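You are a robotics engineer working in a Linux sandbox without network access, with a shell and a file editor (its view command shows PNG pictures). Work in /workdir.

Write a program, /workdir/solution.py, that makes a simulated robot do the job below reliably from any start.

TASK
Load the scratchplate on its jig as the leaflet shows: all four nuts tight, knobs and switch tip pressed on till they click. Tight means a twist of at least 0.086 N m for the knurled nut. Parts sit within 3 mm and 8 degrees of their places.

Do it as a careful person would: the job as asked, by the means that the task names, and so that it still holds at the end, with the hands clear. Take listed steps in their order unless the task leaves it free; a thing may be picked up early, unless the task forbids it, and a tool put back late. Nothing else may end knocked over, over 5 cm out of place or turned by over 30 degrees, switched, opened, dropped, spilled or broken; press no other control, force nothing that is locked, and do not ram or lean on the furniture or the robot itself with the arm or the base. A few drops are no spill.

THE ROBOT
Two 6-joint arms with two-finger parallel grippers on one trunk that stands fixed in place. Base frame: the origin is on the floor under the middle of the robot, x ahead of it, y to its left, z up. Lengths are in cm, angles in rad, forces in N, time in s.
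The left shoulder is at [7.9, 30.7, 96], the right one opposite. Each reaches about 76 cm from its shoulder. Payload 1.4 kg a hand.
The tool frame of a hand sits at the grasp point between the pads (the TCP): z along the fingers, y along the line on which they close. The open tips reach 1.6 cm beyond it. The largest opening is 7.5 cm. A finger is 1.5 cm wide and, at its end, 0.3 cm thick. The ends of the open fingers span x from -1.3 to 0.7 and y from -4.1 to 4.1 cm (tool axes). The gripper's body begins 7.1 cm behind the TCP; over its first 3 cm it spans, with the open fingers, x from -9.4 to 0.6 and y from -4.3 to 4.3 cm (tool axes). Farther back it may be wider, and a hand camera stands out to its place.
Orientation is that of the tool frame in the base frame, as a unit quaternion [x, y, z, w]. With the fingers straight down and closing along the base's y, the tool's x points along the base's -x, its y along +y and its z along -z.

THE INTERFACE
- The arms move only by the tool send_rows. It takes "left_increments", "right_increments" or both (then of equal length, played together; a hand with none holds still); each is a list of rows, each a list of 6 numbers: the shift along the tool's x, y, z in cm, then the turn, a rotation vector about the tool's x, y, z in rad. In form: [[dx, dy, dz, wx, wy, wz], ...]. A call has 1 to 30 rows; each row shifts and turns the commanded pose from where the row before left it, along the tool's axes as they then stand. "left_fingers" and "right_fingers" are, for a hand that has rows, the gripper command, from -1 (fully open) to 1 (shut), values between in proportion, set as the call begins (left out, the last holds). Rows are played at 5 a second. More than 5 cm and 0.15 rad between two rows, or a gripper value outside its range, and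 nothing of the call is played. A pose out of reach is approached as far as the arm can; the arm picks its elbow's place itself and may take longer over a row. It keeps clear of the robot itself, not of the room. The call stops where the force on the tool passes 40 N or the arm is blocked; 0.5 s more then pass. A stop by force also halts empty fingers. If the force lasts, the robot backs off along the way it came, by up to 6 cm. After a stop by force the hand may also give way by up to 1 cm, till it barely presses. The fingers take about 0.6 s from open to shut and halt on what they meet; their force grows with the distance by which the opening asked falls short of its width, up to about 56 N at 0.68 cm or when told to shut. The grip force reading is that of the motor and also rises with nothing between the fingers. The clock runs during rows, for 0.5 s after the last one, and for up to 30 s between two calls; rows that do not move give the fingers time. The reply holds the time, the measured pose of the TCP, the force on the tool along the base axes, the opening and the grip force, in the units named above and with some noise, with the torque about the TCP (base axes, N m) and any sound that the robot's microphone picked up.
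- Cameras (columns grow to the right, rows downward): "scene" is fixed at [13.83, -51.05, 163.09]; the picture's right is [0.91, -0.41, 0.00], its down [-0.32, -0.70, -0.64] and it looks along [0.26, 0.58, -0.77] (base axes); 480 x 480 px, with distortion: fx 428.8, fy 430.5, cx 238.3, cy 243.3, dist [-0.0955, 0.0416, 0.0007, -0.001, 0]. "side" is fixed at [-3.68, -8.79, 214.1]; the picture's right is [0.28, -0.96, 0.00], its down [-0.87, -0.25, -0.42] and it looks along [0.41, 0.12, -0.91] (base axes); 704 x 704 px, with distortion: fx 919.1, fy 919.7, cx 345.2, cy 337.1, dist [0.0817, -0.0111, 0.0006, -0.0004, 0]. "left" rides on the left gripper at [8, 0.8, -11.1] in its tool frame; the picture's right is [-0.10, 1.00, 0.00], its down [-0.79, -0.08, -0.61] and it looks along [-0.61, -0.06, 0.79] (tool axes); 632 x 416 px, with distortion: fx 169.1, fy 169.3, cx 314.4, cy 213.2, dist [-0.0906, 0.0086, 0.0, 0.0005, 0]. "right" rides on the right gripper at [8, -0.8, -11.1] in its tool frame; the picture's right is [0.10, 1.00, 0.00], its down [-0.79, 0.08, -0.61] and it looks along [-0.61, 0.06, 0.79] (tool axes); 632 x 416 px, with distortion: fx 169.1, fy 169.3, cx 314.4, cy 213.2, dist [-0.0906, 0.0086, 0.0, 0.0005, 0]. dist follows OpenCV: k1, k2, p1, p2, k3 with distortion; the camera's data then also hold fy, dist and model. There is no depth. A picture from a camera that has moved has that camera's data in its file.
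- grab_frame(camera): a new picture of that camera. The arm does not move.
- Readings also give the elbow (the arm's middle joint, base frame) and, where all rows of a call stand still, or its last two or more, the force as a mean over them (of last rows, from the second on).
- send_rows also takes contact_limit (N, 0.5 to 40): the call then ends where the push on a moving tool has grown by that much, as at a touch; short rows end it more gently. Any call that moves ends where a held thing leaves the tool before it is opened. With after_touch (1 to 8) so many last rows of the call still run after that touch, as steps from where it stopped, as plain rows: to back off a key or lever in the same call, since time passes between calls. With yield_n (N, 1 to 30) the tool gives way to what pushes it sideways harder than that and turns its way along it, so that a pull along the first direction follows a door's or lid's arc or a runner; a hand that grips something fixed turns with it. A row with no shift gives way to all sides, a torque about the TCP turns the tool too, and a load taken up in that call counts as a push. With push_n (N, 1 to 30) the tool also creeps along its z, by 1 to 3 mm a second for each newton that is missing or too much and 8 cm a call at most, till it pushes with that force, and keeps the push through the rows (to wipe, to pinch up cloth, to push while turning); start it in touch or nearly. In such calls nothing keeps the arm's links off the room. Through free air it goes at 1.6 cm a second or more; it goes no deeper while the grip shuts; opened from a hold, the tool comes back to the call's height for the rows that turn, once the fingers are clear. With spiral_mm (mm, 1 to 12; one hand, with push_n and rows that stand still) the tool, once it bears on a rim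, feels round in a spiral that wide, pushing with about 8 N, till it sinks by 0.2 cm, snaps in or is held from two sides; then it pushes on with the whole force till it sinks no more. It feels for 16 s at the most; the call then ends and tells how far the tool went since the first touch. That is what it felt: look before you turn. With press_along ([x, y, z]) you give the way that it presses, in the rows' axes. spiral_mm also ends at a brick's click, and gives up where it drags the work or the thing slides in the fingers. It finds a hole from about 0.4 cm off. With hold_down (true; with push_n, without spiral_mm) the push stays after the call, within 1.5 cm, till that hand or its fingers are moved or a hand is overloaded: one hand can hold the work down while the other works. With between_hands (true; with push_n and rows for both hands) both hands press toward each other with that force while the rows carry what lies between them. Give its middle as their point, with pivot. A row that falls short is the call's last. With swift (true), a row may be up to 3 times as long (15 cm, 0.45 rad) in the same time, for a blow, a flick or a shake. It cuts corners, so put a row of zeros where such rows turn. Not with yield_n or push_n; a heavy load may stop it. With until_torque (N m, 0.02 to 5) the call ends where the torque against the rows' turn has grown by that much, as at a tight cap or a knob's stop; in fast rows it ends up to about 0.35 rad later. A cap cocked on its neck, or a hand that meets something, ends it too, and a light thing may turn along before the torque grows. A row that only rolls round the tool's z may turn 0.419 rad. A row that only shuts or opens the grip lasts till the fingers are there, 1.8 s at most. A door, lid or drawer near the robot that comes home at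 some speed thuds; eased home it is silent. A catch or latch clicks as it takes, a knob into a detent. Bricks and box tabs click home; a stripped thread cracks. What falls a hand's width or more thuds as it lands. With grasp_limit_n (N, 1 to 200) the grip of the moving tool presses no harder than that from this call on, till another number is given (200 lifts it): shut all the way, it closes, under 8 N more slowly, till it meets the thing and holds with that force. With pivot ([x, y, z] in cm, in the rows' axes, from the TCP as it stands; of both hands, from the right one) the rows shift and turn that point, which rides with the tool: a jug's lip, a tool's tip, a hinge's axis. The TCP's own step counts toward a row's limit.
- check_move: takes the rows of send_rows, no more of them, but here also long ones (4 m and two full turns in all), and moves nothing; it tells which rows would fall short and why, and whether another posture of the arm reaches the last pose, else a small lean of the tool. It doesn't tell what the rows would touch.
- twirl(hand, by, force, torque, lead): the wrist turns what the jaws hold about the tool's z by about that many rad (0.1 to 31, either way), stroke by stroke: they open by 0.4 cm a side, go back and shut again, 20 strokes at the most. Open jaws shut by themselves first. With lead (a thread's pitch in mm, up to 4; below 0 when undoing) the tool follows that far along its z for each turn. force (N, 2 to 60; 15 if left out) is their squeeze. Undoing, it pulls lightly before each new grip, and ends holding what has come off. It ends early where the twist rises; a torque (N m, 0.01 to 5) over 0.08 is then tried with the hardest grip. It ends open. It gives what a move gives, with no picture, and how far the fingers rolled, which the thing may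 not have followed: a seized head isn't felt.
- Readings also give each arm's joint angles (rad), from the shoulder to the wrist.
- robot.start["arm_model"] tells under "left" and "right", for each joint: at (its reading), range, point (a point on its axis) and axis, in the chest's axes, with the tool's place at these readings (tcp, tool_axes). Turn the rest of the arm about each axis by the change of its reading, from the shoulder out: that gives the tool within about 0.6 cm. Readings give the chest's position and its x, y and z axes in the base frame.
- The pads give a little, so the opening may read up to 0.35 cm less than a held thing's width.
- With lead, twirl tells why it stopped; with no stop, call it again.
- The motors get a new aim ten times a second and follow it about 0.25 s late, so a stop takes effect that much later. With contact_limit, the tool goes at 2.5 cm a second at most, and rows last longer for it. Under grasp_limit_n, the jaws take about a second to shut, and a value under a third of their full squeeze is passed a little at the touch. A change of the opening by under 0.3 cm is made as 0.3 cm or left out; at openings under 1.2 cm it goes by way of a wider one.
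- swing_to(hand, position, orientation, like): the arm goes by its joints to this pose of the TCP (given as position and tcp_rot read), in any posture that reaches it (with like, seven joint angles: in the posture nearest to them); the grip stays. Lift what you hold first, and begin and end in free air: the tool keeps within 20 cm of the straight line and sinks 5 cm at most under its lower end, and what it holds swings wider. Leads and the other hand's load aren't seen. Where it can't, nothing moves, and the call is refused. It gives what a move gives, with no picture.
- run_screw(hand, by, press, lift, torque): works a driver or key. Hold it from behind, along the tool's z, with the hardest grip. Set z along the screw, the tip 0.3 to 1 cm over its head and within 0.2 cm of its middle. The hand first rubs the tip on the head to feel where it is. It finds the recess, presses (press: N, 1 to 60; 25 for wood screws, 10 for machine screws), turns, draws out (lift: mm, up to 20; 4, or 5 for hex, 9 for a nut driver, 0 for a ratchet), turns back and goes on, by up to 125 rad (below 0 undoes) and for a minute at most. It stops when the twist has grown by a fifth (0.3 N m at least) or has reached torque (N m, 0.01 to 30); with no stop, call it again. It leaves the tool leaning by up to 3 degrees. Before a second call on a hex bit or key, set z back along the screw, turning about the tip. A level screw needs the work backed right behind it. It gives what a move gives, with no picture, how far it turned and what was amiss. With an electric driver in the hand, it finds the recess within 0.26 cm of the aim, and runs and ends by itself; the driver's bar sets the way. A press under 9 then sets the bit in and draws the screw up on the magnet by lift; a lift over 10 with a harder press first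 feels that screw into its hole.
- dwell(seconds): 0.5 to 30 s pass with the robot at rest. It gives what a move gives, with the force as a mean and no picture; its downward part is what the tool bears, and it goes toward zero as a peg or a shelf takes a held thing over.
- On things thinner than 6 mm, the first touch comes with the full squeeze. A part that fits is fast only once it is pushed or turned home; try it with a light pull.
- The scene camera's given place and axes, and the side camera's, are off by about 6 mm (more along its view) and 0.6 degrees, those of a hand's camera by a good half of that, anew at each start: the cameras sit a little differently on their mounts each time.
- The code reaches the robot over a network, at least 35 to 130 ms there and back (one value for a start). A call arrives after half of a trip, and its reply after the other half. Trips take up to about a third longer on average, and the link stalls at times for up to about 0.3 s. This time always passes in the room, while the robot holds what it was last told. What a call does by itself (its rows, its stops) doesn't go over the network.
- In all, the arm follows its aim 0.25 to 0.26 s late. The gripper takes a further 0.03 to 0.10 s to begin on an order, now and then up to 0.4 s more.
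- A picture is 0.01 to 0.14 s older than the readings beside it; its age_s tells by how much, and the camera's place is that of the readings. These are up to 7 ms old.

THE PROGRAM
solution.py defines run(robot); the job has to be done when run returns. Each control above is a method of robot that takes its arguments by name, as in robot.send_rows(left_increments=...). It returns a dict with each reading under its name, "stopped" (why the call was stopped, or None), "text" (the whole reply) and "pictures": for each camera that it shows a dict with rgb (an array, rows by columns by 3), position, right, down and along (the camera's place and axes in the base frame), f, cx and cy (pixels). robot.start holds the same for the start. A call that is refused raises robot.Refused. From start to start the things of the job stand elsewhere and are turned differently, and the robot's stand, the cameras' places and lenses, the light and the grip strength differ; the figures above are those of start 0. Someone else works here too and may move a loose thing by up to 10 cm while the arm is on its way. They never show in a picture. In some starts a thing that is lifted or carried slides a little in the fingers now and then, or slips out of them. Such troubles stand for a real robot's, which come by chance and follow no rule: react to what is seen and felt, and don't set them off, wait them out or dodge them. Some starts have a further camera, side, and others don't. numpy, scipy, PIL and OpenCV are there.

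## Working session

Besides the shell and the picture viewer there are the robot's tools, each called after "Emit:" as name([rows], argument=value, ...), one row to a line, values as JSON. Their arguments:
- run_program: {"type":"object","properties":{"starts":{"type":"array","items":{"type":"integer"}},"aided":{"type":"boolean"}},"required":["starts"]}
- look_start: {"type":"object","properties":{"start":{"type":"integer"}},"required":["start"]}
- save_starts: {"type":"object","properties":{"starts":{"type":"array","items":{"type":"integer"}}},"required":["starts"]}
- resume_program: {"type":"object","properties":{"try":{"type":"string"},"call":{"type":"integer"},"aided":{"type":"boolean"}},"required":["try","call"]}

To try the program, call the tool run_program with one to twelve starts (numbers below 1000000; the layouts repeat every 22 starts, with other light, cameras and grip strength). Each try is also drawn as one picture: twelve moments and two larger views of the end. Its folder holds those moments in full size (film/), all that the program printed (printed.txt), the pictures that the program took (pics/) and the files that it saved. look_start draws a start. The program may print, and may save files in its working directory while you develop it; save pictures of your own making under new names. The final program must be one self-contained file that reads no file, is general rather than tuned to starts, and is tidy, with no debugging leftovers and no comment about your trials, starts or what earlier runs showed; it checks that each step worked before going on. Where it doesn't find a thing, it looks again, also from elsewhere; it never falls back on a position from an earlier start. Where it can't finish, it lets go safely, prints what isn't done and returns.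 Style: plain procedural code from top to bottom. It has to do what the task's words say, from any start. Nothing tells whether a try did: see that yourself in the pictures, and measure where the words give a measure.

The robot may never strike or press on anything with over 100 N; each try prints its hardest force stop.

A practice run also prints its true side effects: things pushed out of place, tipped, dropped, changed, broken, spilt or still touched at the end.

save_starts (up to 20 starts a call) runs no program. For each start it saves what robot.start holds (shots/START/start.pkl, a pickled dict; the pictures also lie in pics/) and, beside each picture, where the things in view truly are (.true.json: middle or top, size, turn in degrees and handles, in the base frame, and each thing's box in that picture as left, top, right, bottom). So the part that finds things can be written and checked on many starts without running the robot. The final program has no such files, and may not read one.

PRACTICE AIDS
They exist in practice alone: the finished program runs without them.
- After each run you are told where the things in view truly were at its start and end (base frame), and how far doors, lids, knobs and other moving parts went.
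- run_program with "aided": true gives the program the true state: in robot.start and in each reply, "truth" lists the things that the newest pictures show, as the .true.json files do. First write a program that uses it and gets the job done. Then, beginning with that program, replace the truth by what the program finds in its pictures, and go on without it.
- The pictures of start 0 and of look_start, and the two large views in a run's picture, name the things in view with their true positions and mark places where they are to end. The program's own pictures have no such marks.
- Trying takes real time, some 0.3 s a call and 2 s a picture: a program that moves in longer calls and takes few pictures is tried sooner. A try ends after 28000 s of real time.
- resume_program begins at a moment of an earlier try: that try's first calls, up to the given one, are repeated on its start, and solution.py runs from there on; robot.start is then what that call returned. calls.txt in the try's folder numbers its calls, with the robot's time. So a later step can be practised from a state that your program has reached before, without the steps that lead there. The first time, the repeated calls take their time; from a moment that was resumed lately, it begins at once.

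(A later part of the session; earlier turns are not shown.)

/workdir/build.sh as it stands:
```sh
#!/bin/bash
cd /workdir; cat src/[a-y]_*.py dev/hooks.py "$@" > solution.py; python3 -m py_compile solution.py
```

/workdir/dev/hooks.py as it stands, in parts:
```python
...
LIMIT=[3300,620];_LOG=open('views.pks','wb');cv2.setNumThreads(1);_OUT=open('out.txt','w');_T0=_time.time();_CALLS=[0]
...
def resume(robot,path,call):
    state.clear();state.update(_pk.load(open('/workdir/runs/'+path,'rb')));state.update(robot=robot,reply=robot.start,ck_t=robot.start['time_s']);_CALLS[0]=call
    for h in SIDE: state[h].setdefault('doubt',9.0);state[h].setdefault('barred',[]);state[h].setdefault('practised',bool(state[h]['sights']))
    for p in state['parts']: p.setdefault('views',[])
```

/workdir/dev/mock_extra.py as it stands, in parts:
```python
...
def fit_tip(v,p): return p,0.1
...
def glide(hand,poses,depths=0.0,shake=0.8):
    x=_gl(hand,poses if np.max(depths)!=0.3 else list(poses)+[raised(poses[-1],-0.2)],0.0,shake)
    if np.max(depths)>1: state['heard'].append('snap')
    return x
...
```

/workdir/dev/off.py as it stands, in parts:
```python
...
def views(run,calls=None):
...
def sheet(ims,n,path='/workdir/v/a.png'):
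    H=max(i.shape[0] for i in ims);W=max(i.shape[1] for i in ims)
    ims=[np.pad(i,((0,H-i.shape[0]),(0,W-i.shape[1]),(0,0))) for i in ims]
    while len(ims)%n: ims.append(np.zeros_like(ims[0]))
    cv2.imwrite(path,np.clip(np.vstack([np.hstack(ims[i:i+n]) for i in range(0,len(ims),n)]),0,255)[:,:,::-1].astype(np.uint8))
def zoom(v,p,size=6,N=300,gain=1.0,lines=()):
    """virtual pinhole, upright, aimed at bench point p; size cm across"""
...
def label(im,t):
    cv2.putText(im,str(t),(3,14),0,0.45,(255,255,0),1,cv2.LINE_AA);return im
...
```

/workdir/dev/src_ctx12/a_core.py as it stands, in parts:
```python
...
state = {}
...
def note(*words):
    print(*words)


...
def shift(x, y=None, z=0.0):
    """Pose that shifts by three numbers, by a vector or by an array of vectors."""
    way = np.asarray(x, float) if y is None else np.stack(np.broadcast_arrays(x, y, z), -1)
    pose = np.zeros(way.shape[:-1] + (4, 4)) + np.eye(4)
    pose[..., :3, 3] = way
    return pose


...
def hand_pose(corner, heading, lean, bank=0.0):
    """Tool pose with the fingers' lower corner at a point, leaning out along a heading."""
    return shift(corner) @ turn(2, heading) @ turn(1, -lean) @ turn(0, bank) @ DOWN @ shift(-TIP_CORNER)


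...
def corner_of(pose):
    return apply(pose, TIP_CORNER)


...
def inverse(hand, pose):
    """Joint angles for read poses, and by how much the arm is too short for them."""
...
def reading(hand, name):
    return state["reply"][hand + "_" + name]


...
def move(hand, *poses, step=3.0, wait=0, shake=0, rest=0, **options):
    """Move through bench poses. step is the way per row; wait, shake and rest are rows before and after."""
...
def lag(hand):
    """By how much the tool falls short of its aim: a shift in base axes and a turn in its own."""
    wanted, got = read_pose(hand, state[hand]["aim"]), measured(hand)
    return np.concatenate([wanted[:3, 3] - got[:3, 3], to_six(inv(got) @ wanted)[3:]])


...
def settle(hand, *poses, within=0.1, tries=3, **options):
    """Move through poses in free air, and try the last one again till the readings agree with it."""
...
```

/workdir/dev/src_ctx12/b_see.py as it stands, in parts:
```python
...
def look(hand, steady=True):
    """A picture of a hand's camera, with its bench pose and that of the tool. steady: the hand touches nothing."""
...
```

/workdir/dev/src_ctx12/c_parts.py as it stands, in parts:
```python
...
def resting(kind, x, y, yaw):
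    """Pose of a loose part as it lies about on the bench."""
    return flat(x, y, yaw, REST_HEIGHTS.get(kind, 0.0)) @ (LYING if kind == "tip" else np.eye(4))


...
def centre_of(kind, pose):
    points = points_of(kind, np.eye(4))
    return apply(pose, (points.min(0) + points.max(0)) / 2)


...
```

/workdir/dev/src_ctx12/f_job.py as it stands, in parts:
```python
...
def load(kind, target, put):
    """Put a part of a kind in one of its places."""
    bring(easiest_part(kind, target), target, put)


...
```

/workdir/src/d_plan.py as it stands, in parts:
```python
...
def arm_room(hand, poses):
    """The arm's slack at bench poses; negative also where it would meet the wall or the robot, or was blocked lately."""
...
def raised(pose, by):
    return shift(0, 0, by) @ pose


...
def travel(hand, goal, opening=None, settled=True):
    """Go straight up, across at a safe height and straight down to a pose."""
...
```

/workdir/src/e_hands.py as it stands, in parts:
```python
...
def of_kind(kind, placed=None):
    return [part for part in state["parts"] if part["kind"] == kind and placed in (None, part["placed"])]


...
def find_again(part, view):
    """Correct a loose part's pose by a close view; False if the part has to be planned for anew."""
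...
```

Emit:
resume_program(try="032_start99", call=86, aided=true)

```text
start 99: the program ran to its end; ended at 248 s after 50 calls; force stops 0; side effects: none; picture: runs/034_start99/film.png
truly, at the start (base frame, cm): single-coil pickup middle [48.4, 36.8, 75.0], turned -59.0 degrees; pickup cap middle [48.1, 7.0, 74.9], turned 1.0 degrees; single-coil pickup middle [49.1, 29.7, 75.0], turned -89.0 degrees; pickup cap middle [50.1, 15.9, 74.9], turned 87.0 degrees; single-coil pickup middle [48.8, 24.5, 75.0], turned -92.0 degrees; pickup cap middle [54.7, -12.1, 74.9], turned 58.0 degrees; toggle switch middle [39.9, 23.7, 76.5], turned 29.0 degrees; potentiometer middle [41.8, 17.2, 75.8], turned -13.0 degrees; potentiometer middle [51.6, -19.0, 75.8], turned 143.0 degrees; output jack middle [53.5, 4.3, 75.5], turned 115.0 degrees; tortoiseshell scratchplate middle [69.2, -8.7, 75.3], turned -89.0 degrees; knurled nut middle [44.1, 3.6, 75.5], turned -90.0 degrees; knurled nut middle [44.1, -0.2, 75.5], turned -90.0 degrees; knurled nut middle [44.1, -4.0, 75.5], turned -90.0 degrees; knurled nut middle [44.1, -7.8, 75.5], turned -90.0 degrees; dome knob middle [42.8, -17.0, 74.9], turned -9.0 degrees
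truly, at the end (base frame, cm): single-coil pickup middle [48.4, 36.8, 75.0], turned -59.0 degrees; pickup cap middle [48.1, 7.0, 74.9], turned 1.0 degrees; single-coil pickup middle [67.2, 30.6, 77.2], turned -90.0 degrees; pickup cap middle [50.1, 15.9, 74.9], turned 87.0 degrees; single-coil pickup middle [48.8, 24.5, 75.0], turned -92.0 degrees; pickup cap middle [54.7, -12.1, 74.9], turned 58.0 degrees; toggle switch middle [39.9, 23.7, 76.5], turned 29.0 degrees; potentiometer middle [41.8, 17.2, 75.8], turned -13.0 degrees; potentiometer middle [51.6, -19.0, 75.8], turned 143.0 degrees; output jack middle [53.5, 4.3, 75.5], turned 115.0 degrees; tortoiseshell scratchplate middle [69.2, -8.7, 75.3], turned -89.0 degrees; knurled nut middle [44.1, 3.6, 75.5], turned -90.0 degrees; knurled nut middle [44.1, -0.2, 75.5], turned -90.0 degrees; knurled nut middle [44.1, -4.0, 75.5], turned -90.0 degrees; knurled nut middle [44.1, -7.8, 75.5], turned -90.0 degrees; dome knob middle [42.8, -17.0, 74.9], turned -9.0 degrees
```

Emit:
run_program(starts=[41], aided=true)

```text
start 41: the program ran to its end; ended at 946 s after 682 calls; force stops 0; side effects: none; picture: runs/035_start41/film.png
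truly, at the start (base frame, cm): single-coil pickup middle [42.3, 30.8, 75.0], turned 71.0 degrees; pickup cap middle [44.1, 19.7, 74.9], turned -82.0 degrees; single-coil pickup middle [44.9, 38.1, 75.0], turned 96.0 degrees; pickup cap middle [44.1, 14.1, 74.9], turned -90.0 degrees; single-coil pickup middle [40.8, 24.1, 75.0], turned -90.0 degrees; pickup cap middle [40.3, 9.4, 74.9], turned -114.0 degrees; toggle switch middle [54.3, 8.6, 76.5], turned 103.0 degrees; potentiometer middle [35.4, 17.7, 75.8], turned 154.0 degrees; potentiometer middle [45.8, -16.5, 75.8], turned -32.0 degrees; output jack middle [35.6, 2.0, 75.5], turned -174.0 degrees; tortoiseshell scratchplate middle [59.8, -8.8, 75.3], turned -90.0 degrees; knurled nut middle [39.1, 3.6, 75.5], turned -90.0 degrees; knurled nut middle [39.1, -0.2, 75.5], turned -90.0 degrees; knurled nut middle [39.1, -4.0, 75.5], turned -90.0 degrees; knurled nut middle [39.1, -7.8, 75.5], turned -90.0 degrees; dome knob middle [36.6, -19.1, 74.9], turned 160.0 degrees
truly, at the end (base frame, cm): single-coil pickup middle [42.3, 30.8, 75.0], turned 71.0 degrees; pickup cap middle [44.1, 19.7, 74.9], turned -82.0 degrees; single-coil pickup middle [44.9, 38.1, 75.0], turned 96.0 degrees; pickup cap middle [44.1, 14.1, 74.9], turned -90.0 degrees; single-coil pickup middle [40.8, 24.1, 75.0], turned -90.0 degrees; pickup cap middle [40.3, 9.4, 74.9], turned -114.0 degrees; toggle switch middle [54.3, 8.6, 76.5], turned 103.0 degrees; potentiometer middle [35.4, 17.7, 75.8], turned 154.0 degrees; potentiometer middle [45.8, -16.5, 75.8], turned -32.0 degrees; output jack middle [35.6, 2.0, 75.5], turned -174.0 degrees; tortoiseshell scratchplate middle [59.8, -8.8, 75.3], turned -90.0 degrees; knurled nut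 middle [39.1, 3.6, 75.5], turned -90.0 degrees; knurled nut middle [39.1, -0.2, 75.5], turned -90.0 degrees; knurled nut middle [39.1, -4.0, 75.5], turned -90.0 degrees; knurled nut middle [39.1, -7.8, 75.5], turned -90.0 degrees; dome knob middle [36.6, -19.1, 74.9], turned 160.0 degrees
                                                                                    ^^^^^^^^^^^^^^^^^^^^^^^^^^^^^^^^^^^^
RuntimeError: dev time limit
```

```bash
cd /workdir; grep -v "align\|  peck\|blot" runs/034_start99/out.txt | cut -c1-200 | head -40; echo; grep -v "align\|  peck\|blot" runs/035_start41/out.txt | cut -c1-200 | head -90
```

```text
[86 145s] plan pickup left None -0.1
[87 149s] stroke pickup left [-0.259  0.1   -0.   ] [ 0.133  3.528 -0.865] ('T', [-16.1, 3.6], 88.0, 106, [-0.5, 2.4])
[88 149s]   fit 0.803 0.406 [-0.003  0.005  0.016  0.    -0.002  0.001] (66, 66)
[90 156s]   stroked [0.093 0.03  0.382]
[103 178s]   close [-16.085   5.025   0.95 ] 1.278 1.0 2 ('T', [-16.2, 5.0], -98.0, 0, [0.0, 1.9])
[103 178s]   now [-16.085   5.025   0.95 ] [-0. -0.  1.] ('T', [-16.2, 5.0], -98.0, 0, [0.0, 1.9])
[103 178s] plan pickup left True -0.48
[104 183s] pick pickup left [-0.148  0.75   0.   ]
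[105 183s]   fit 0.034 0.018 [ 0.695  0.459  0.     0.     0.    -0.092] (191, 227)
[117 209s]   close [-19.421   9.069   0.95 ] 1.351 1.0 2 ('T', [-19.5, 9.0], -98.0, 0, [0.0, 1.9])
[117 209s] plan pickup left True -0.48
[119 219s] pick pickup left [-0.143  0.75   0.   ]
[120 219s]   fit 0.658 0.496 [-0.018 -0.058 -0.     0.    -0.     0.005] (160, 214)
[122 224s]   lag [-0.001  0.029  0.056  0.002 -0.    -0.003] width 1.39 1.39 29.5 ('T', [-19.5, 9.1], -98.0, 0, [0.0, 1.9])
[123 224s]   held 0.735 [-0.019  0.01   0.048 -0.001 -0.001 -0.003] (101, 155)
[126 232s]   slid? 0.8815661 0.8815661 0.0 1.54 1.54 [0. 0. 0.] [2.374 7.533 3.704] ('T', [2.3, 7.5], -90.0, 0, [3.7, 5.6])
[133 244s]   down [-0.023 -0.019  0.069  0.003  0.008  0.002] (326, 340) ('T', [2.5, 7.6], -90.0, 1, [2.2, 4.2])
[136 248s]   seated ('T', [2.4, 7.6], -90.0, 0, [2.2, 4.1])
[136 248s] CK pickup [ 0.243 -0.011  0.237  0.003 -0.012 -0.   ]
[136 248s] real 172.673 cpu 22.742 rss 197

[42 46s] CK survey [0. 0. 0. 0. 0. 0.]
[69 90s] plan tip left None -50.511
[71 106s] stroke tip left [ 1.592  0.    -0.85 ] [-1.663 -0.689  0.   ] None
[72 106s]   tip 0.0 [ 0.    -0.031 -0.076 -0.237 -0.     0.   ]
[76 115s]   stroked [-0.312 -0.07  -0.218]
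[105 149s]   now [ 13.337 -13.504   0.42 ] [ 1.     0.018 -0.   ] None
[135 182s] plan tip left None -50.425
[137 197s] stroke tip left [ 1.493 -0.    -0.85 ] [-0.707 -0.707  0.   ] None
[138 197s]   tip 0.0 [-0.    -0.037 -0.124 -0.149 -0.    -0.   ]
[140 202s]   stroked [ 0.023 -0.012  0.078]
[169 236s]   now [ 13.32  -13.502   0.42 ] [ 1.     0.019 -0.   ] None
[199 267s] plan tip left None -50.376
[201 283s] stroke tip left [ 1.493 -0.    -0.85 ] [-1.559 -0.9    0.   ] None
[202 283s]   tip 0.0 [ 0.    -0.036 -0.114 -0.124 -0.    -0.   ]
[204 288s]   stroked [-0.136 -0.046 -0.035]
[233 322s]   now [ 13.282 -13.498   0.42 ] [ 1.     0.012 -0.   ] None
[263 354s] plan tip left None -50.415
[266 371s] stroke tip left [-2.007 -0.     0.85 ] [-0.707 -0.707  0.   ] None
[267 371s]   tip 0.0 [-0.     0.107  0.01  -0.027 -0.    -0.   ]
[269 376s]   stroked [0.001 0.051 0.098]
[297 408s]   now [ 13.3   -13.502   0.42 ] [1.    0.027 0.   ] None
[327 440s] plan tip left None -50.413
[329 456s] stroke tip left [-2.007 -0.     0.85 ] [-0.707 -0.707  0.   ] None
[330 456s]   tip 0.0 [-0.     0.113  0.011 -0.026 -0.    -0.   ]
[334 464s]   stroked [-0.011  0.052 -0.004]
[341 475s]   now [ 13.264 -13.484   0.42 ] [1.    0.024 0.   ] None
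[371 507s] plan tip left None -50.413
[373 523s] stroke tip left [-2.007 -0.     0.85 ] [-0.707 -0.707  0.   ] None
[374 523s]   tip 0.0 [-0.    -0.012  0.016 -0.137 -0.    -0.   ]
[376 528s]   stroked [-0.079 -0.021  0.065]
[383 538s]   now [ 13.278 -13.475   0.42 ] [ 1.     0.023 -0.   ] None
[413 570s] plan tip left None -50.415
[415 585s] stroke tip left [-2.007 -0.     0.85 ] [-0.707 -0.707  0.   ] None
[416 585s]   tip 0.0 [-0.     0.057 -0.019 -0.071 -0.    -0.   ]
[420 593s]   stroked [-0.053 -0.095  0.072]
[427 604s]   now [ 13.323 -13.479   0.42 ] [ 0.999  0.037 -0.   ] None
[436 614s] plan tip left None -50.41
[439 632s] stroke tip left [ 1.492 -0.    -0.8  ] [-1.559 -0.9    0.   ] None
[440 632s]   tip 0.0 [-0.    -0.008 -0.044 -0.116 -0.     0.   ]
[444 640s]   stroked [-0.079 -0.028  0.05 ]
[473 674s]   now [ 12.915 -13.673   0.42 ] [ 1.     0.017 -0.   ] None
[503 705s] plan tip left None -49.865
[504 718s] stroke tip left [-2.011 -0.     0.85 ] [-0.609 -0.793  0.   ] None
[505 718s]   tip 0.0 [-0.     0.018 -0.082 -0.146 -0.    -0.   ]
[509 726s]   stroked [-0.024 -0.042  0.057]
[537 758s]   now [ 12.907 -13.731   0.42 ] [ 1.     0.019 -0.   ] None
[567 789s] plan tip left None -49.862
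[570 805s] stroke tip left [-2.012 -0.     0.85 ] [-0.609 -0.793  0.   ] None
[571 805s]   tip 0.0 [-0.     0.064 -0.073 -0.101 -0.    -0.   ]
[573 810s]   stroked [-0.053 -0.002  0.07 ]
[601 841s]   now [ 12.927 -13.702   0.42 ] [ 1.     0.009 -0.   ] None
[631 873s] plan tip left None -49.87
[633 887s] stroke tip left [-2.012 -0.     0.85 ] [-0.609 -0.793  0.   ] None
[634 887s]   tip 0.0 [-0.    -0.024 -0.064 -0.204 -0.    -0.   ]
[638 895s]   stroked [-0.125 -0.023  0.043]
[666 927s]   now [ 12.915 -13.719   0.42 ] [ 1.     0.006 -0.   ] None
[682 944s] Traceback (most recent call last):
  File "solution.py", line 2768, in run
    try: main(_Spy(robot))
         ~~~~^^^^^^^^^^^^^
  File "solution.py", line 2793, in main
    bring(of_kind('tip')[0],STEPS[15][1],lambda hand,t: put_aside(hand) or True);checkpoint('tip')
    ~~~~~^^^^^^^^^^^^^^^^^^^^^^^^^^^^^^^^^^^^^^^^^^^^^^^^^^^^^^^^^^^^^^^^^^^^^^^
  File "solution.py", line 2289, in bring
    made_out = part["kind"] != "tip" or part["views"] or inspect_tip(part)
                                                         ~~~~~~~~~~~^^^^^^
  File "solution.py", line 2035, in inspect_tip
    seek(tip)
    ~~~~^^^^^
  File "solution.py", line 2007, in seek
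    views += look_round(hand, spots)
             ~~~~~~~~~~^^^^^^^^^^^^^
  File "solution.py", line 1925, in look_round
    return [view for spot in spots for view in view_from(hand, lookout(hand, spot, height))]
                                               ~~~~~~~~~^^^^^^^^^^^^^^^^^^^^^^^^^^^^^^^^^^^
  File "solution.py", line 1915, in view_from
    travel(hand, pose, opening, settled=False)
    ~~~~~~^^^^^^^^^^^^^^^^^^^^^^^^^^^^^^^^^^^^
  File "solution.py", line 1543, in travel
    if settle(hand, *poses, within=0.15, opening=opening) if settled else move(hand, *poses, opening=opening):
                                                                          ~~~~^^^^^^^^^^^^^^^^^^^^^^^^^^^^^^^
  File "solution.py", line 311, in move
    return play(hand, [arm["command"]] * wait + reads + reads[-1:] * rest, **options)
  File "solution.py", line 251, in play
    state["reply"] = state["robot"].send_rows(**{hand + "_increments": rows}, **options)
                     ~~~~~~~~~~~~~~~~~~~~~~~~^^^^^^^^^^^^^^^^^^^^^^^^^^^^^^^^^^^^^^^^^^^
  File "solution.py", line 2748, in g
    if x.get('time_s',0)>LIMIT[0] or x.get('time_s',0)>state.get('ck_t',0)+LIMIT[1]: raise RuntimeError('dev time limit')
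                                                                                     ^^^^^^^^^^^^^^^^^^^^^^^^^^^^^^^^^^^^
RuntimeError: dev time limit
```

```bash
cd /workdir; cat > dev/x4.py <<'E'
def main(robot):
    resume(robot,'035_start41/ck42.pkl',42);LIMIT[1]=900
    tip=of_kind('tip')[0];tip['pose']=resting('tip',13.5,-13.53,0.02)
    hand='left'
    def T(h,b): return hand_pose(centre_of('tip',tip['pose'])+[0,0,.42],h,0,b)@shift(0.45,0.28*np.sign(b))
    travel(hand,raised(T(-2.1,0.85),1.3),0.0);v=look(hand);find_again(tip,v);note('tip',centre_of('tip',tip['pose']),v['agree'])
    tool=T(-2.1,0.85);settle(hand,raised(tool,0.6),within=0.08);v=look(hand);note('over',corner_of(v['tool']),corner_of(tool))
    for d in (-0.3,0,0.3,0.6,0.9,1.2):
        glide(hand,[tool]*2,d,0.5);v=look(hand,False);note('depth',d,lag(hand),corner_of(v['tool']),reading(hand,'ft_force'),v['agree'])
    for k in range(1,5):
        glide(hand,shift(np.outer(np.linspace(k-1,k,4)*0.5,(-0.9,-0.43,0)))@tool,1.2,0.5);v=look(hand,False);note('drag',k,lag(hand),corner_of(v['tool']),reading(hand,'ft_force'))
    move(hand,raised(state[hand]['aim'],2.0),step=0.6);look(hand)
E
./build.sh dev/x4.py
```

```text
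(no output)
```

Emit:
resume_program(try="035_start41", call=42, aided=true)

```text
start 41: the program ran to its end; ended at 88 s after 31 calls; force stops 0; side effects: none; picture: runs/036_start41/film.png
truly, at the start (base frame, cm): single-coil pickup middle [42.3, 30.8, 75.0], turned 71.0 degrees; pickup cap middle [44.1, 19.7, 74.9], turned -82.0 degrees; single-coil pickup middle [44.9, 38.1, 75.0], turned 96.0 degrees; pickup cap middle [44.1, 14.1, 74.9], turned -90.0 degrees; single-coil pickup middle [40.8, 24.1, 75.0], turned -90.0 degrees; pickup cap middle [40.3, 9.4, 74.9], turned -114.0 degrees; toggle switch middle [54.3, 8.6, 76.5], turned 103.0 degrees; potentiometer middle [35.4, 17.7, 75.8], turned 154.0 degrees; potentiometer middle [45.8, -16.5, 75.8], turned -32.0 degrees; output jack middle [35.6, 2.0, 75.5], turned -174.0 degrees; tortoiseshell scratchplate middle [59.8, -8.8, 75.3], turned -90.0 degrees; knurled nut middle [39.1, 3.6, 75.5], turned -90.0 degrees; knurled nut middle [39.1, -0.2, 75.5], turned -90.0 degrees; knurled nut middle [39.1, -4.0, 75.5], turned -90.0 degrees; knurled nut middle [39.1, -7.8, 75.5], turned -90.0 degrees; dome knob middle [36.6, -19.1, 74.9], turned 160.0 degrees
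truly, at the end (base frame, cm): single-coil pickup middle [42.3, 30.8, 75.0], turned 71.0 degrees; pickup cap middle [44.1, 19.7, 74.9], turned -82.0 degrees; single-coil pickup middle [44.9, 38.1, 75.0], turned 96.0 degrees; pickup cap middle [44.1, 14.1, 74.9], turned -90.0 degrees; single-coil pickup middle [40.8, 24.1, 75.0], turned -90.0 degrees; pickup cap middle [40.3, 9.4, 74.9], turned -114.0 degrees; toggle switch middle [54.3, 8.6, 76.5], turned 103.0 degrees; potentiometer middle [35.4, 17.7, 75.8], turned 154.0 degrees; potentiometer middle [45.8, -16.5, 75.8], turned -32.0 degrees; output jack middle [35.6, 2.0, 75.5], turned -174.0 degrees; tortoiseshell scratchplate middle [59.8, -8.8, 75.3], turned -90.0 degrees; knurled nut middle [39.1, 3.6, 75.5], turned -90.0 degrees; knurled nut middle [39.1, -0.2, 75.5], turned -90.0 degrees; knurled nut middle [39.1, -4.0, 75.5], turned -90.0 degrees; knurled nut middle [39.1, -7.8, 75.5], turned -90.0 degrees; dome knob middle [36.6, -19.1, 74.9], turned 160.0 degrees
```

```bash
cd /workdir; cat runs/036_start41/out.txt | cut -c1-200; cat > dev/w48.py <<'E'
exec(open('dev/off.py').read())
V=views(sys.argv[1])
sheet([label(zoom(v,(12.8,-13.7,0.6),7,400,1.3),v['call']) for v in V[:16]],4)
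E
python3 dev/w48.py 036_start41
```

```text
[46 60s]   tip 0.0 [ 0.     0.008  0.002 -0.077  0.     0.   ]
[46 60s] tip [ 13.493 -13.462   0.42 ] (53, 64)
[50 66s] over [ 14.015 -13.077   1.765] [ 13.88  -13.167   1.05 ]
[52 67s] depth -0.3 [-0.091 -0.038 -0.178  0.007 -0.003 -0.001] [ 13.976 -13.127   1.237] [2.5, -0.8, -0.8] (43, 52)
[54 69s] depth 0 [-0.104  0.022 -0.156  0.002 -0.003 -0.002] [ 13.988 -13.188   1.209] [-5.9, 1.4, 0.8] (44, 53)
[56 71s] depth 0.3 [-0.052 -0.019  0.016  0.006 -0.005 -0.003] [ 13.939 -13.145   1.043] [4.4, -2.5, -1.0] (43, 51)
[58 73s] depth 0.6 [-0.058  0.02   0.046  0.003 -0.001 -0.003] [ 13.943 -13.186   1.011] [-2.3, 0.5, 1.4] (44, 51)
[60 75s] depth 0.9 [-0.093  0.022  0.112  0.007 -0.    -0.004] [ 13.979 -13.19    0.948] [-4.5, 0.8, 2.0] (40, 49)
[62 77s] depth 1.2 [-0.072  0.029  0.048  0.005 -0.001 -0.003] [ 13.956 -13.196   1.01 ] [-4.2, 2.1, 3.7] (44, 51)
[64 79s] drag 1 [-0.176 -0.172  0.089  0.008 -0.001 -0.005] [ 13.611 -13.212   0.976] [1.3, -0.7, 2.9]
[66 81s] drag 2 [-0.145  0.005  0.094  0.015  0.004 -0.005] [ 13.132 -13.611   0.98 ] [2.5, -0.6, 1.5]
[68 83s] drag 3 [-0.14  -0.103  0.134  0.008 -0.003 -0.002] [ 12.679 -13.705   0.929] [0.0, 0.6, 0.7]
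[70 86s] drag 4 [-0.259 -0.227  0.051  0.01  -0.01  -0.006] [ 12.354 -13.79    1.019] [1.1, -0.1, 0.8]
[73 88s] real 72.397 cpu 0.906 rss 111
```

View /workdir/v/a.png

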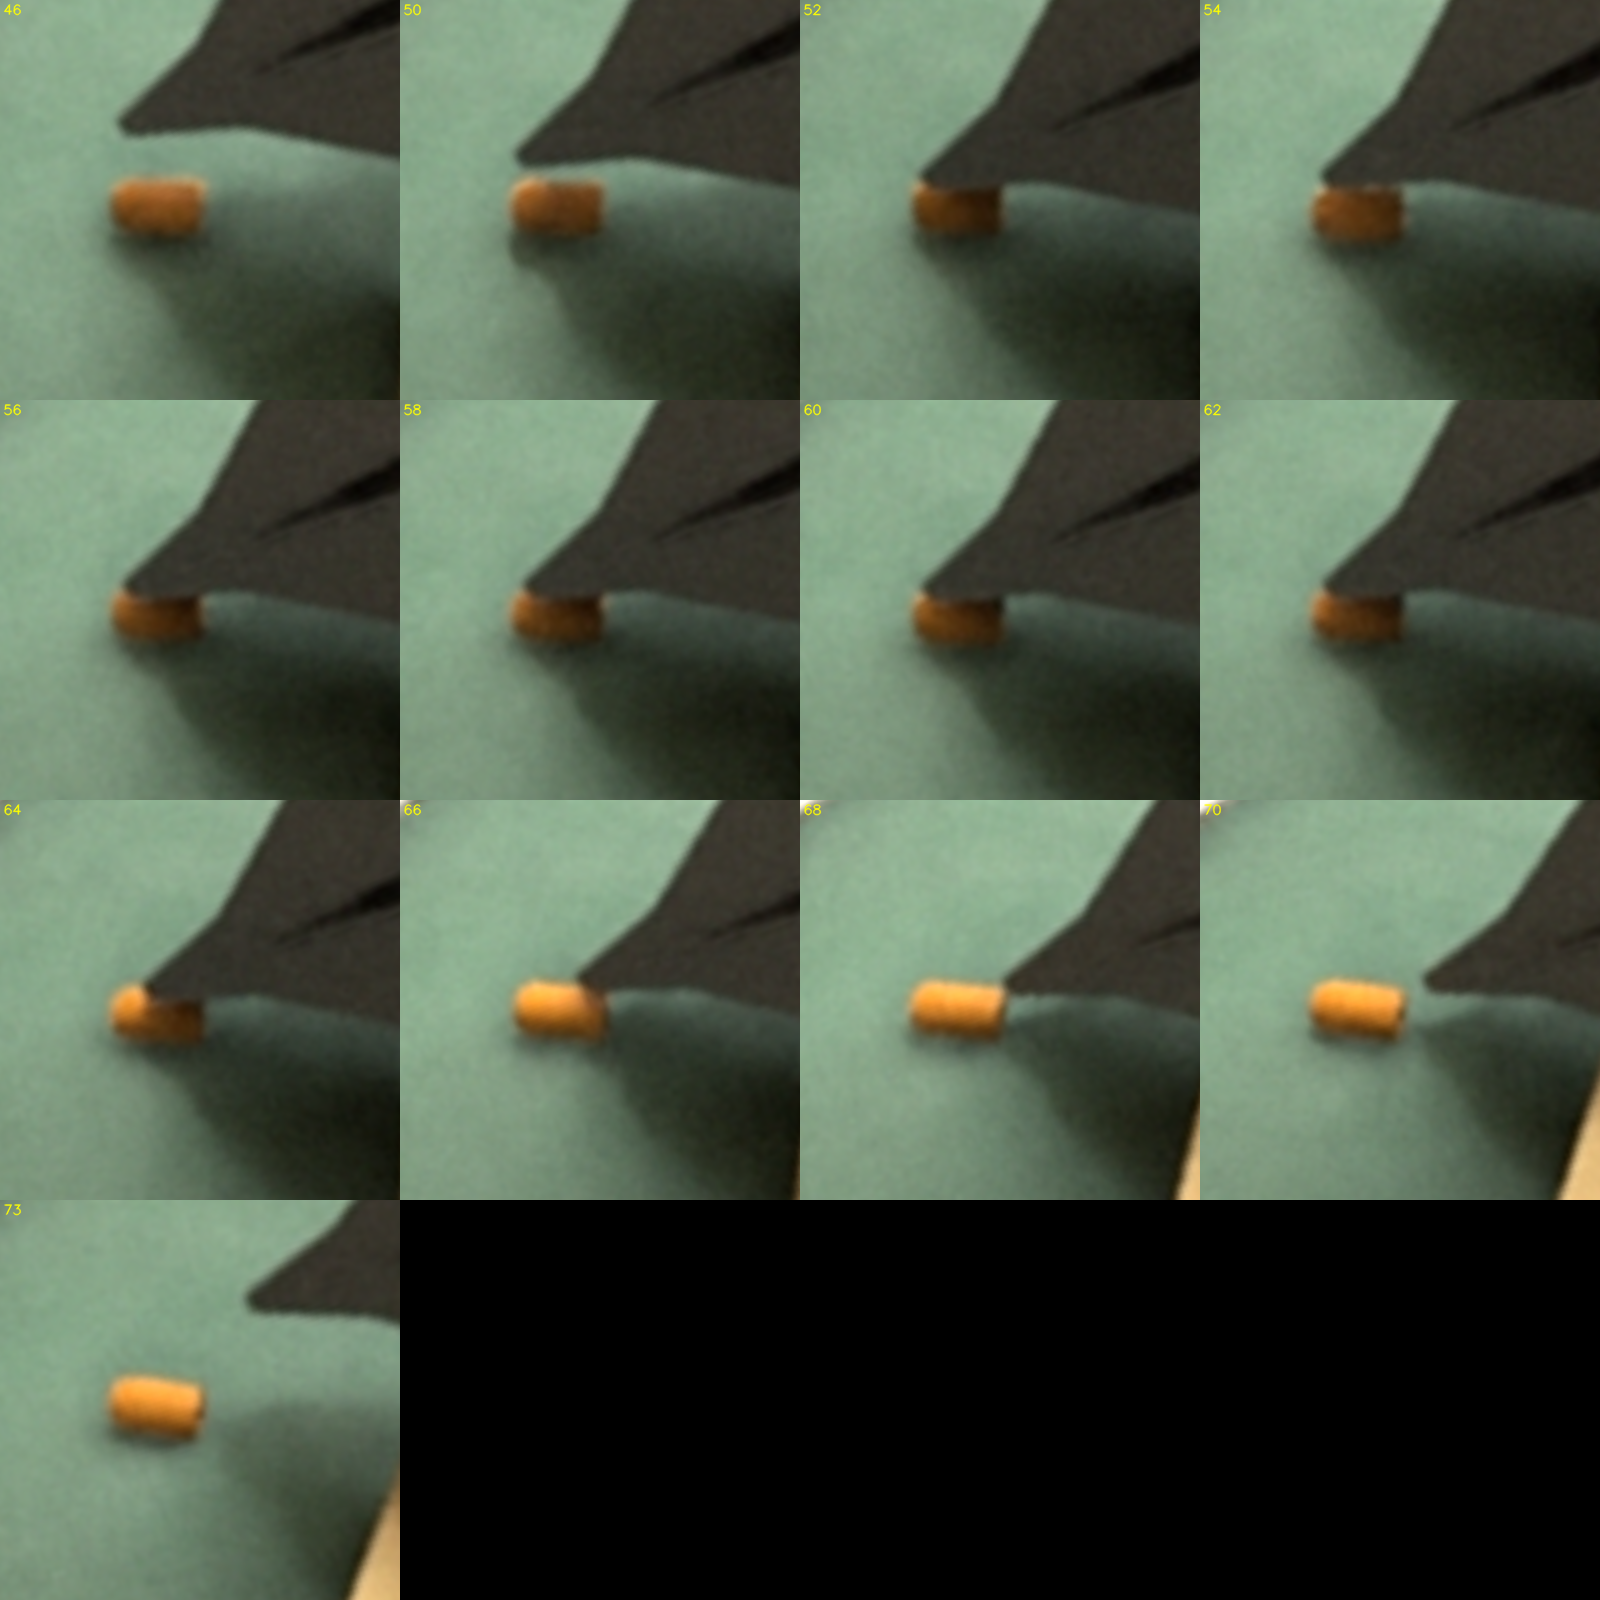

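```bash
cd /workdir; python3 - <<'E'
exec(open('dev/off.py').read())
st=pickle.load(open('shots/19/start.pkl','rb'))
print([(j['range']) for j in st['arm_model']['left']['joints']] if 'joints' in st['arm_model']['left'] else st['arm_model']['left'])
for v in views('036_start41'): print(v['call'],inverse('left',v['read'])[0])
E
ls runs/036_start41/film
```

```text
{'at': [0.23544, 0.17558, 0.0, 1.51582, 1.45019, 1.57254, 0.23335], 'range': [[-2.58309, 3.01942], [-1.53589, 2.05949], [0.0, 0.0], [0.03491, 3.05433], [-1.53589, 1.53589], [0.03491, 3.10669], [-2.05949, 2.05949]], 'point': [[6.0, 30.0, -4.09], [7.94, 29.53, 0.0], [7.94, 29.53, 0.0], [12.43, 28.45, 25.99], [36.78, 22.61, 29.0], [40.62, 21.69, 21.6], [36.78, 22.62, 18.07]], 'axis': [[0.0, 0.0, -1.0], [0.2333, 0.9724, 0.0], [0.0, 0.0, 0.0], [0.2333, 0.9724, 0.0], [0.2333, 0.9724, 0.0], [0.9724, -0.2333, -0.0001], [-0.0003, -0.0016, 1.0]], 'slides': [False, False, False, False, False, False, False], 'tcp': [32.39, 22.65, 4.97], 'tool_axes': [[-1.0, 0.0021, -0.0003], [0.0021, 1.0, 0.0017], [0.0003, 0.0016, -1.0]]}
46 [-0.342  1.33   0.845  0.135 -0.095 -1.707]
50 [-0.341  1.344  0.838  0.129 -0.098 -1.703]
52 [-0.342  1.351  0.851  0.101 -0.099 -1.704]
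54 [-0.342  1.356  0.839  0.112 -0.1   -1.705]
56 [-0.343  1.355  0.852  0.096 -0.097 -1.705]
58 [-0.342  1.358  0.848  0.098 -0.1   -1.706]
60 [-0.34   1.36   0.845  0.098 -0.102 -1.707]
62 [-0.34   1.359  0.848  0.099 -0.102 -1.706]
64 [-0.345  1.339  0.893  0.07  -0.101 -1.704]
66 [-0.353  1.319  0.94   0.036 -0.096 -1.698]
68 [-0.359  1.301  0.973  0.026 -0.087 -1.694]
70 [-0.366  1.285  1.011  0.    -0.078 -1.694]
73 [-0.369  1.235  1.023  0.046 -0.077 -1.687]
00_0s.png
01_8s.png
02_20s.png
03_25s.png
04_32s.png
05_39s.png
06_52s.png
07_59s.png
08_66s.png
09_71s.png
10_83s.png
11_88s.png
```

View /workdir/runs/036_start41/film.png

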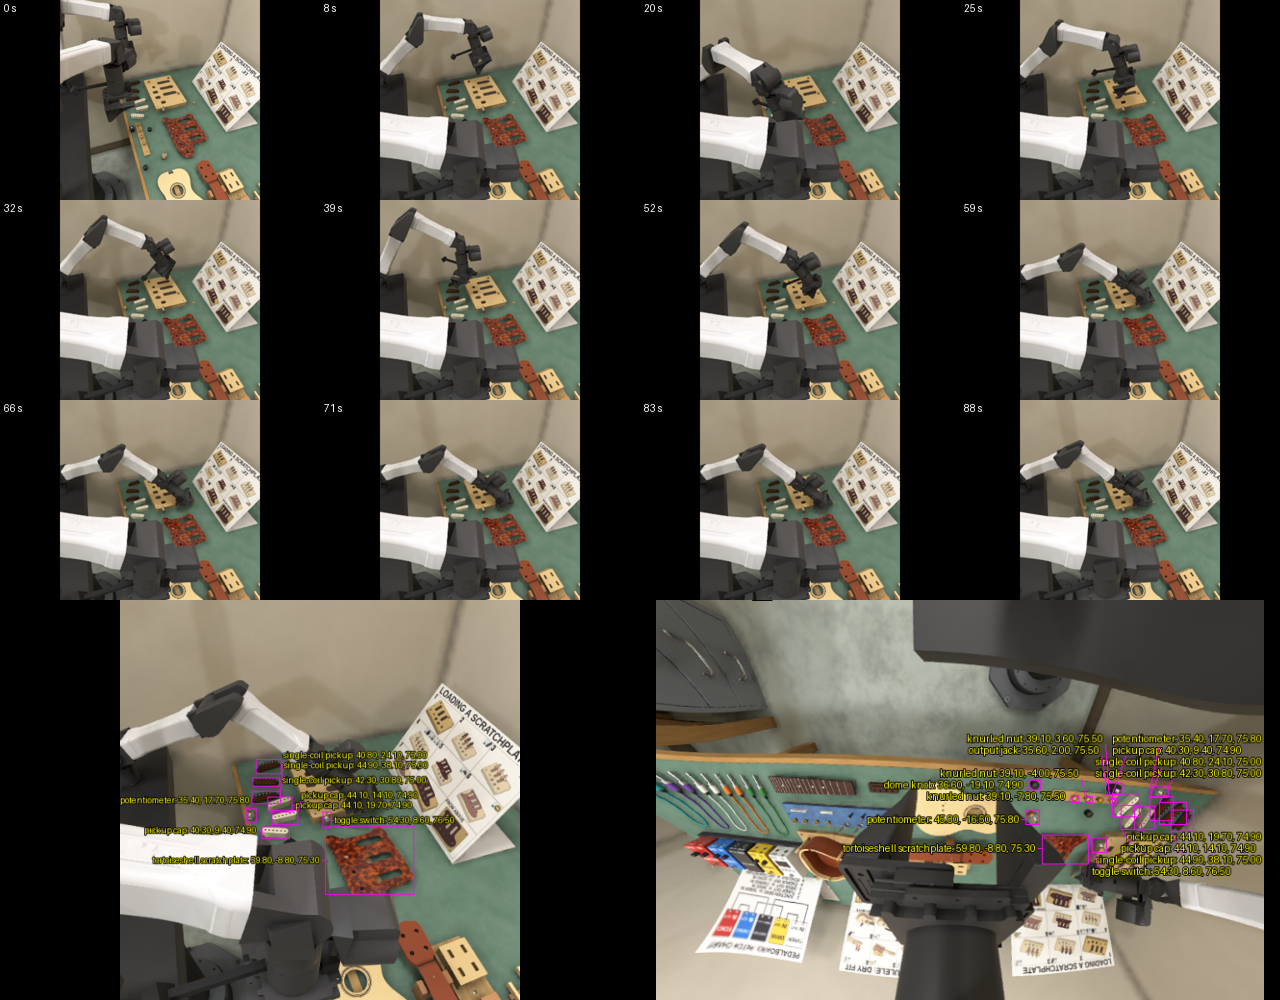

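```bash
cd /workdir; cat > dev/x4.py <<'E'
def main(robot):
    resume(robot,'035_start41/ck42.pkl',42);LIMIT[1]=900
    tip=of_kind('tip')[0];tip['pose']=resting('tip',13.5,-13.53,0.02)
    hand='left'
    def T(h,b,off): return hand_pose(centre_of('tip',tip['pose'])+off,h,0,b)@shift(0.45,0.28*np.sign(b))
    for off,b,depth in (((-0.1,0,.42),0.78,1.0),((1.0,0,.15),0.8,0.0)):
        travel(hand,raised(T(-2.15,b,off),1.3),0.0);v=look(hand);find_again(tip,v);note('tip',centre_of('tip',tip['pose']),v['agree'])
        tool=T(-2.15,b,off);note('room',arm_room(hand,tool[None]));settle(hand,raised(tool,0.6),within=0.08)
        glide(hand,[tool]*4,np.linspace(0,depth,4),0.5);v=look(hand,False);note('depth',lag(hand),corner_of(v['tool']),reading(hand,'ft_force'),v['agree'])
        for k in range(1,5):
            glide(hand,shift(np.outer(np.linspace(k-1,k,4)*0.4,(-0.94,-0.34,0)))@tool,depth,0.5);v=look(hand,False);note('drag',k,lag(hand),corner_of(v['tool']),reading(hand,'ft_force'))
        move(hand,raised(state[hand]['aim'],2.0),step=0.6);v=look(hand);tip['pose']=fit_tip([v],tip['pose'])[0];note('now',centre_of('tip',tip['pose']),tip['pose'][:3,2])
E
./build.sh dev/x4.py
```

```text
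(no output)
```

Emit:
resume_program(try="035_start41", call=42, aided=true)

```text
start 41: the program ran to its end; ended at 102 s after 38 calls; force stops 0; side effects: none; picture: runs/037_start41/film.png
truly, at the start (base frame, cm): single-coil pickup middle [42.3, 30.8, 75.0], turned 71.0 degrees; pickup cap middle [44.1, 19.7, 74.9], turned -82.0 degrees; single-coil pickup middle [44.9, 38.1, 75.0], turned 96.0 degrees; pickup cap middle [44.1, 14.1, 74.9], turned -90.0 degrees; single-coil pickup middle [40.8, 24.1, 75.0], turned -90.0 degrees; pickup cap middle [40.3, 9.4, 74.9], turned -114.0 degrees; toggle switch middle [54.3, 8.6, 76.5], turned 103.0 degrees; potentiometer middle [35.4, 17.7, 75.8], turned 154.0 degrees; potentiometer middle [45.8, -16.5, 75.8], turned -32.0 degrees; output jack middle [35.6, 2.0, 75.5], turned -174.0 degrees; tortoiseshell scratchplate middle [59.8, -8.8, 75.3], turned -90.0 degrees; knurled nut middle [39.1, 3.6, 75.5], turned -90.0 degrees; knurled nut middle [39.1, -0.2, 75.5], turned -90.0 degrees; knurled nut middle [39.1, -4.0, 75.5], turned -90.0 degrees; knurled nut middle [39.1, -7.8, 75.5], turned -90.0 degrees; dome knob middle [36.6, -19.1, 74.9], turned 160.0 degrees
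truly, at the end (base frame, cm): single-coil pickup middle [42.3, 30.8, 75.0], turned 71.0 degrees; pickup cap middle [44.1, 19.7, 74.9], turned -82.0 degrees; single-coil pickup middle [44.9, 38.1, 75.0], turned 96.0 degrees; pickup cap middle [44.1, 14.1, 74.9], turned -90.0 degrees; single-coil pickup middle [40.8, 24.1, 75.0], turned -90.0 degrees; pickup cap middle [40.3, 9.4, 74.9], turned -114.0 degrees; toggle switch middle [54.3, 8.6, 76.5], turned 103.0 degrees; potentiometer middle [35.4, 17.7, 75.8], turned 154.0 degrees; potentiometer middle [45.8, -16.5, 75.8], turned -32.0 degrees; output jack middle [35.6, 2.0, 75.5], turned -174.0 degrees; tortoiseshell scratchplate middle [59.8, -8.8, 75.3], turned -90.0 degrees; knurled nut middle [39.1, 3.6, 75.5], turned -90.0 degrees; knurled nut middle [39.1, -0.2, 75.5], turned -90.0 degrees; knurled nut middle [39.1, -4.0, 75.5], turned -90.0 degrees; knurled nut middle [39.1, -7.8, 75.5], turned -90.0 degrees; dome knob middle [36.6, -19.1, 74.9], turned 160.0 degrees
```

```bash
cd /workdir; cat runs/037_start41/out.txt | cut -c1-200; sed -i 's/7,400,1.3/7,300,1.3/; s/,4)$/,7)/' dev/w48.py; python3 dev/w48.py 037_start41
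```

```text
[46 60s]   tip 0.0 [ 0.     0.101  0.036  0.042  0.    -0.   ]
[46 60s] tip [ 13.529 -13.461   0.42 ] (68, 79)
[46 60s] room [0.171]
[51 68s] depth [-0.075  0.129 -0.001  0.007  0.004 -0.006] [ 13.917 -13.332   1.05 ] [-1.3, 0.7, 2.1] (52, 63)
[53 70s] drag 1 [-0.234 -0.099  0.01   0.017 -0.002 -0.005] [ 13.709 -13.237   1.058] [12.1, -4.2, -2.0]
[55 72s] drag 2 [-0.15  -0.248 -0.023  0.009 -0.004 -0.006] [ 13.246 -13.215   1.08 ] [-2.9, 1.9, 1.9]
[57 74s] drag 3 [-0.209 -0.18  -0.016  0.009 -0.008 -0.008] [ 12.935 -13.414   1.072] [3.2, -0.6, 2.0]
[59 77s] drag 4 [-0.085 -0.195  0.263  0.002 -0.005 -0.003] [ 12.429 -13.535   0.781] [1.1, 0.4, 1.0]
[62 79s] now [ 13.278 -14.136   0.42 ] [1.    0.006 0.   ]
[64 83s]   tip 0.0 [ 0.     0.113  0.003  0.02   0.    -0.   ]
[64 83s] tip [ 13.28  -14.038   0.42 ] (52, 60)
[64 83s] room [0.037]
[69 90s] depth [-0.036 -0.02  -0.053  0.001  0.    -0.005] [ 14.728 -13.749   0.827] [2.8, -1.2, -1.0] (37, 47)
[71 93s] drag 1 [-0.112  0.005 -0.124  0.002 -0.002 -0.005] [ 14.432 -13.907   0.899] [-2.1, 1.1, 0.0]
[73 95s] drag 2 [-0.099 -0.041 -0.086  0.003 -0.001 -0.   ] [ 14.038 -14.002   0.861] [-0.7, 0.5, -0.3]
[75 97s] drag 3 [-0.095 -0.167  0.022  0.004 -0.005 -0.004] [ 13.662 -14.005   0.756] [-4.1, 1.3, 1.7]
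[77 100s] drag 4 [-0.101 -0.033 -0.253  0.004 -0.001  0.001] [ 13.288 -14.28    1.029] [1.5, 0.5, 0.0]
[80 102s] now [ 12.781 -13.006   0.42 ] [ 0.996 -0.092  0.   ]
[80 102s] real 51.288 cpu 1.035 rss 117
```

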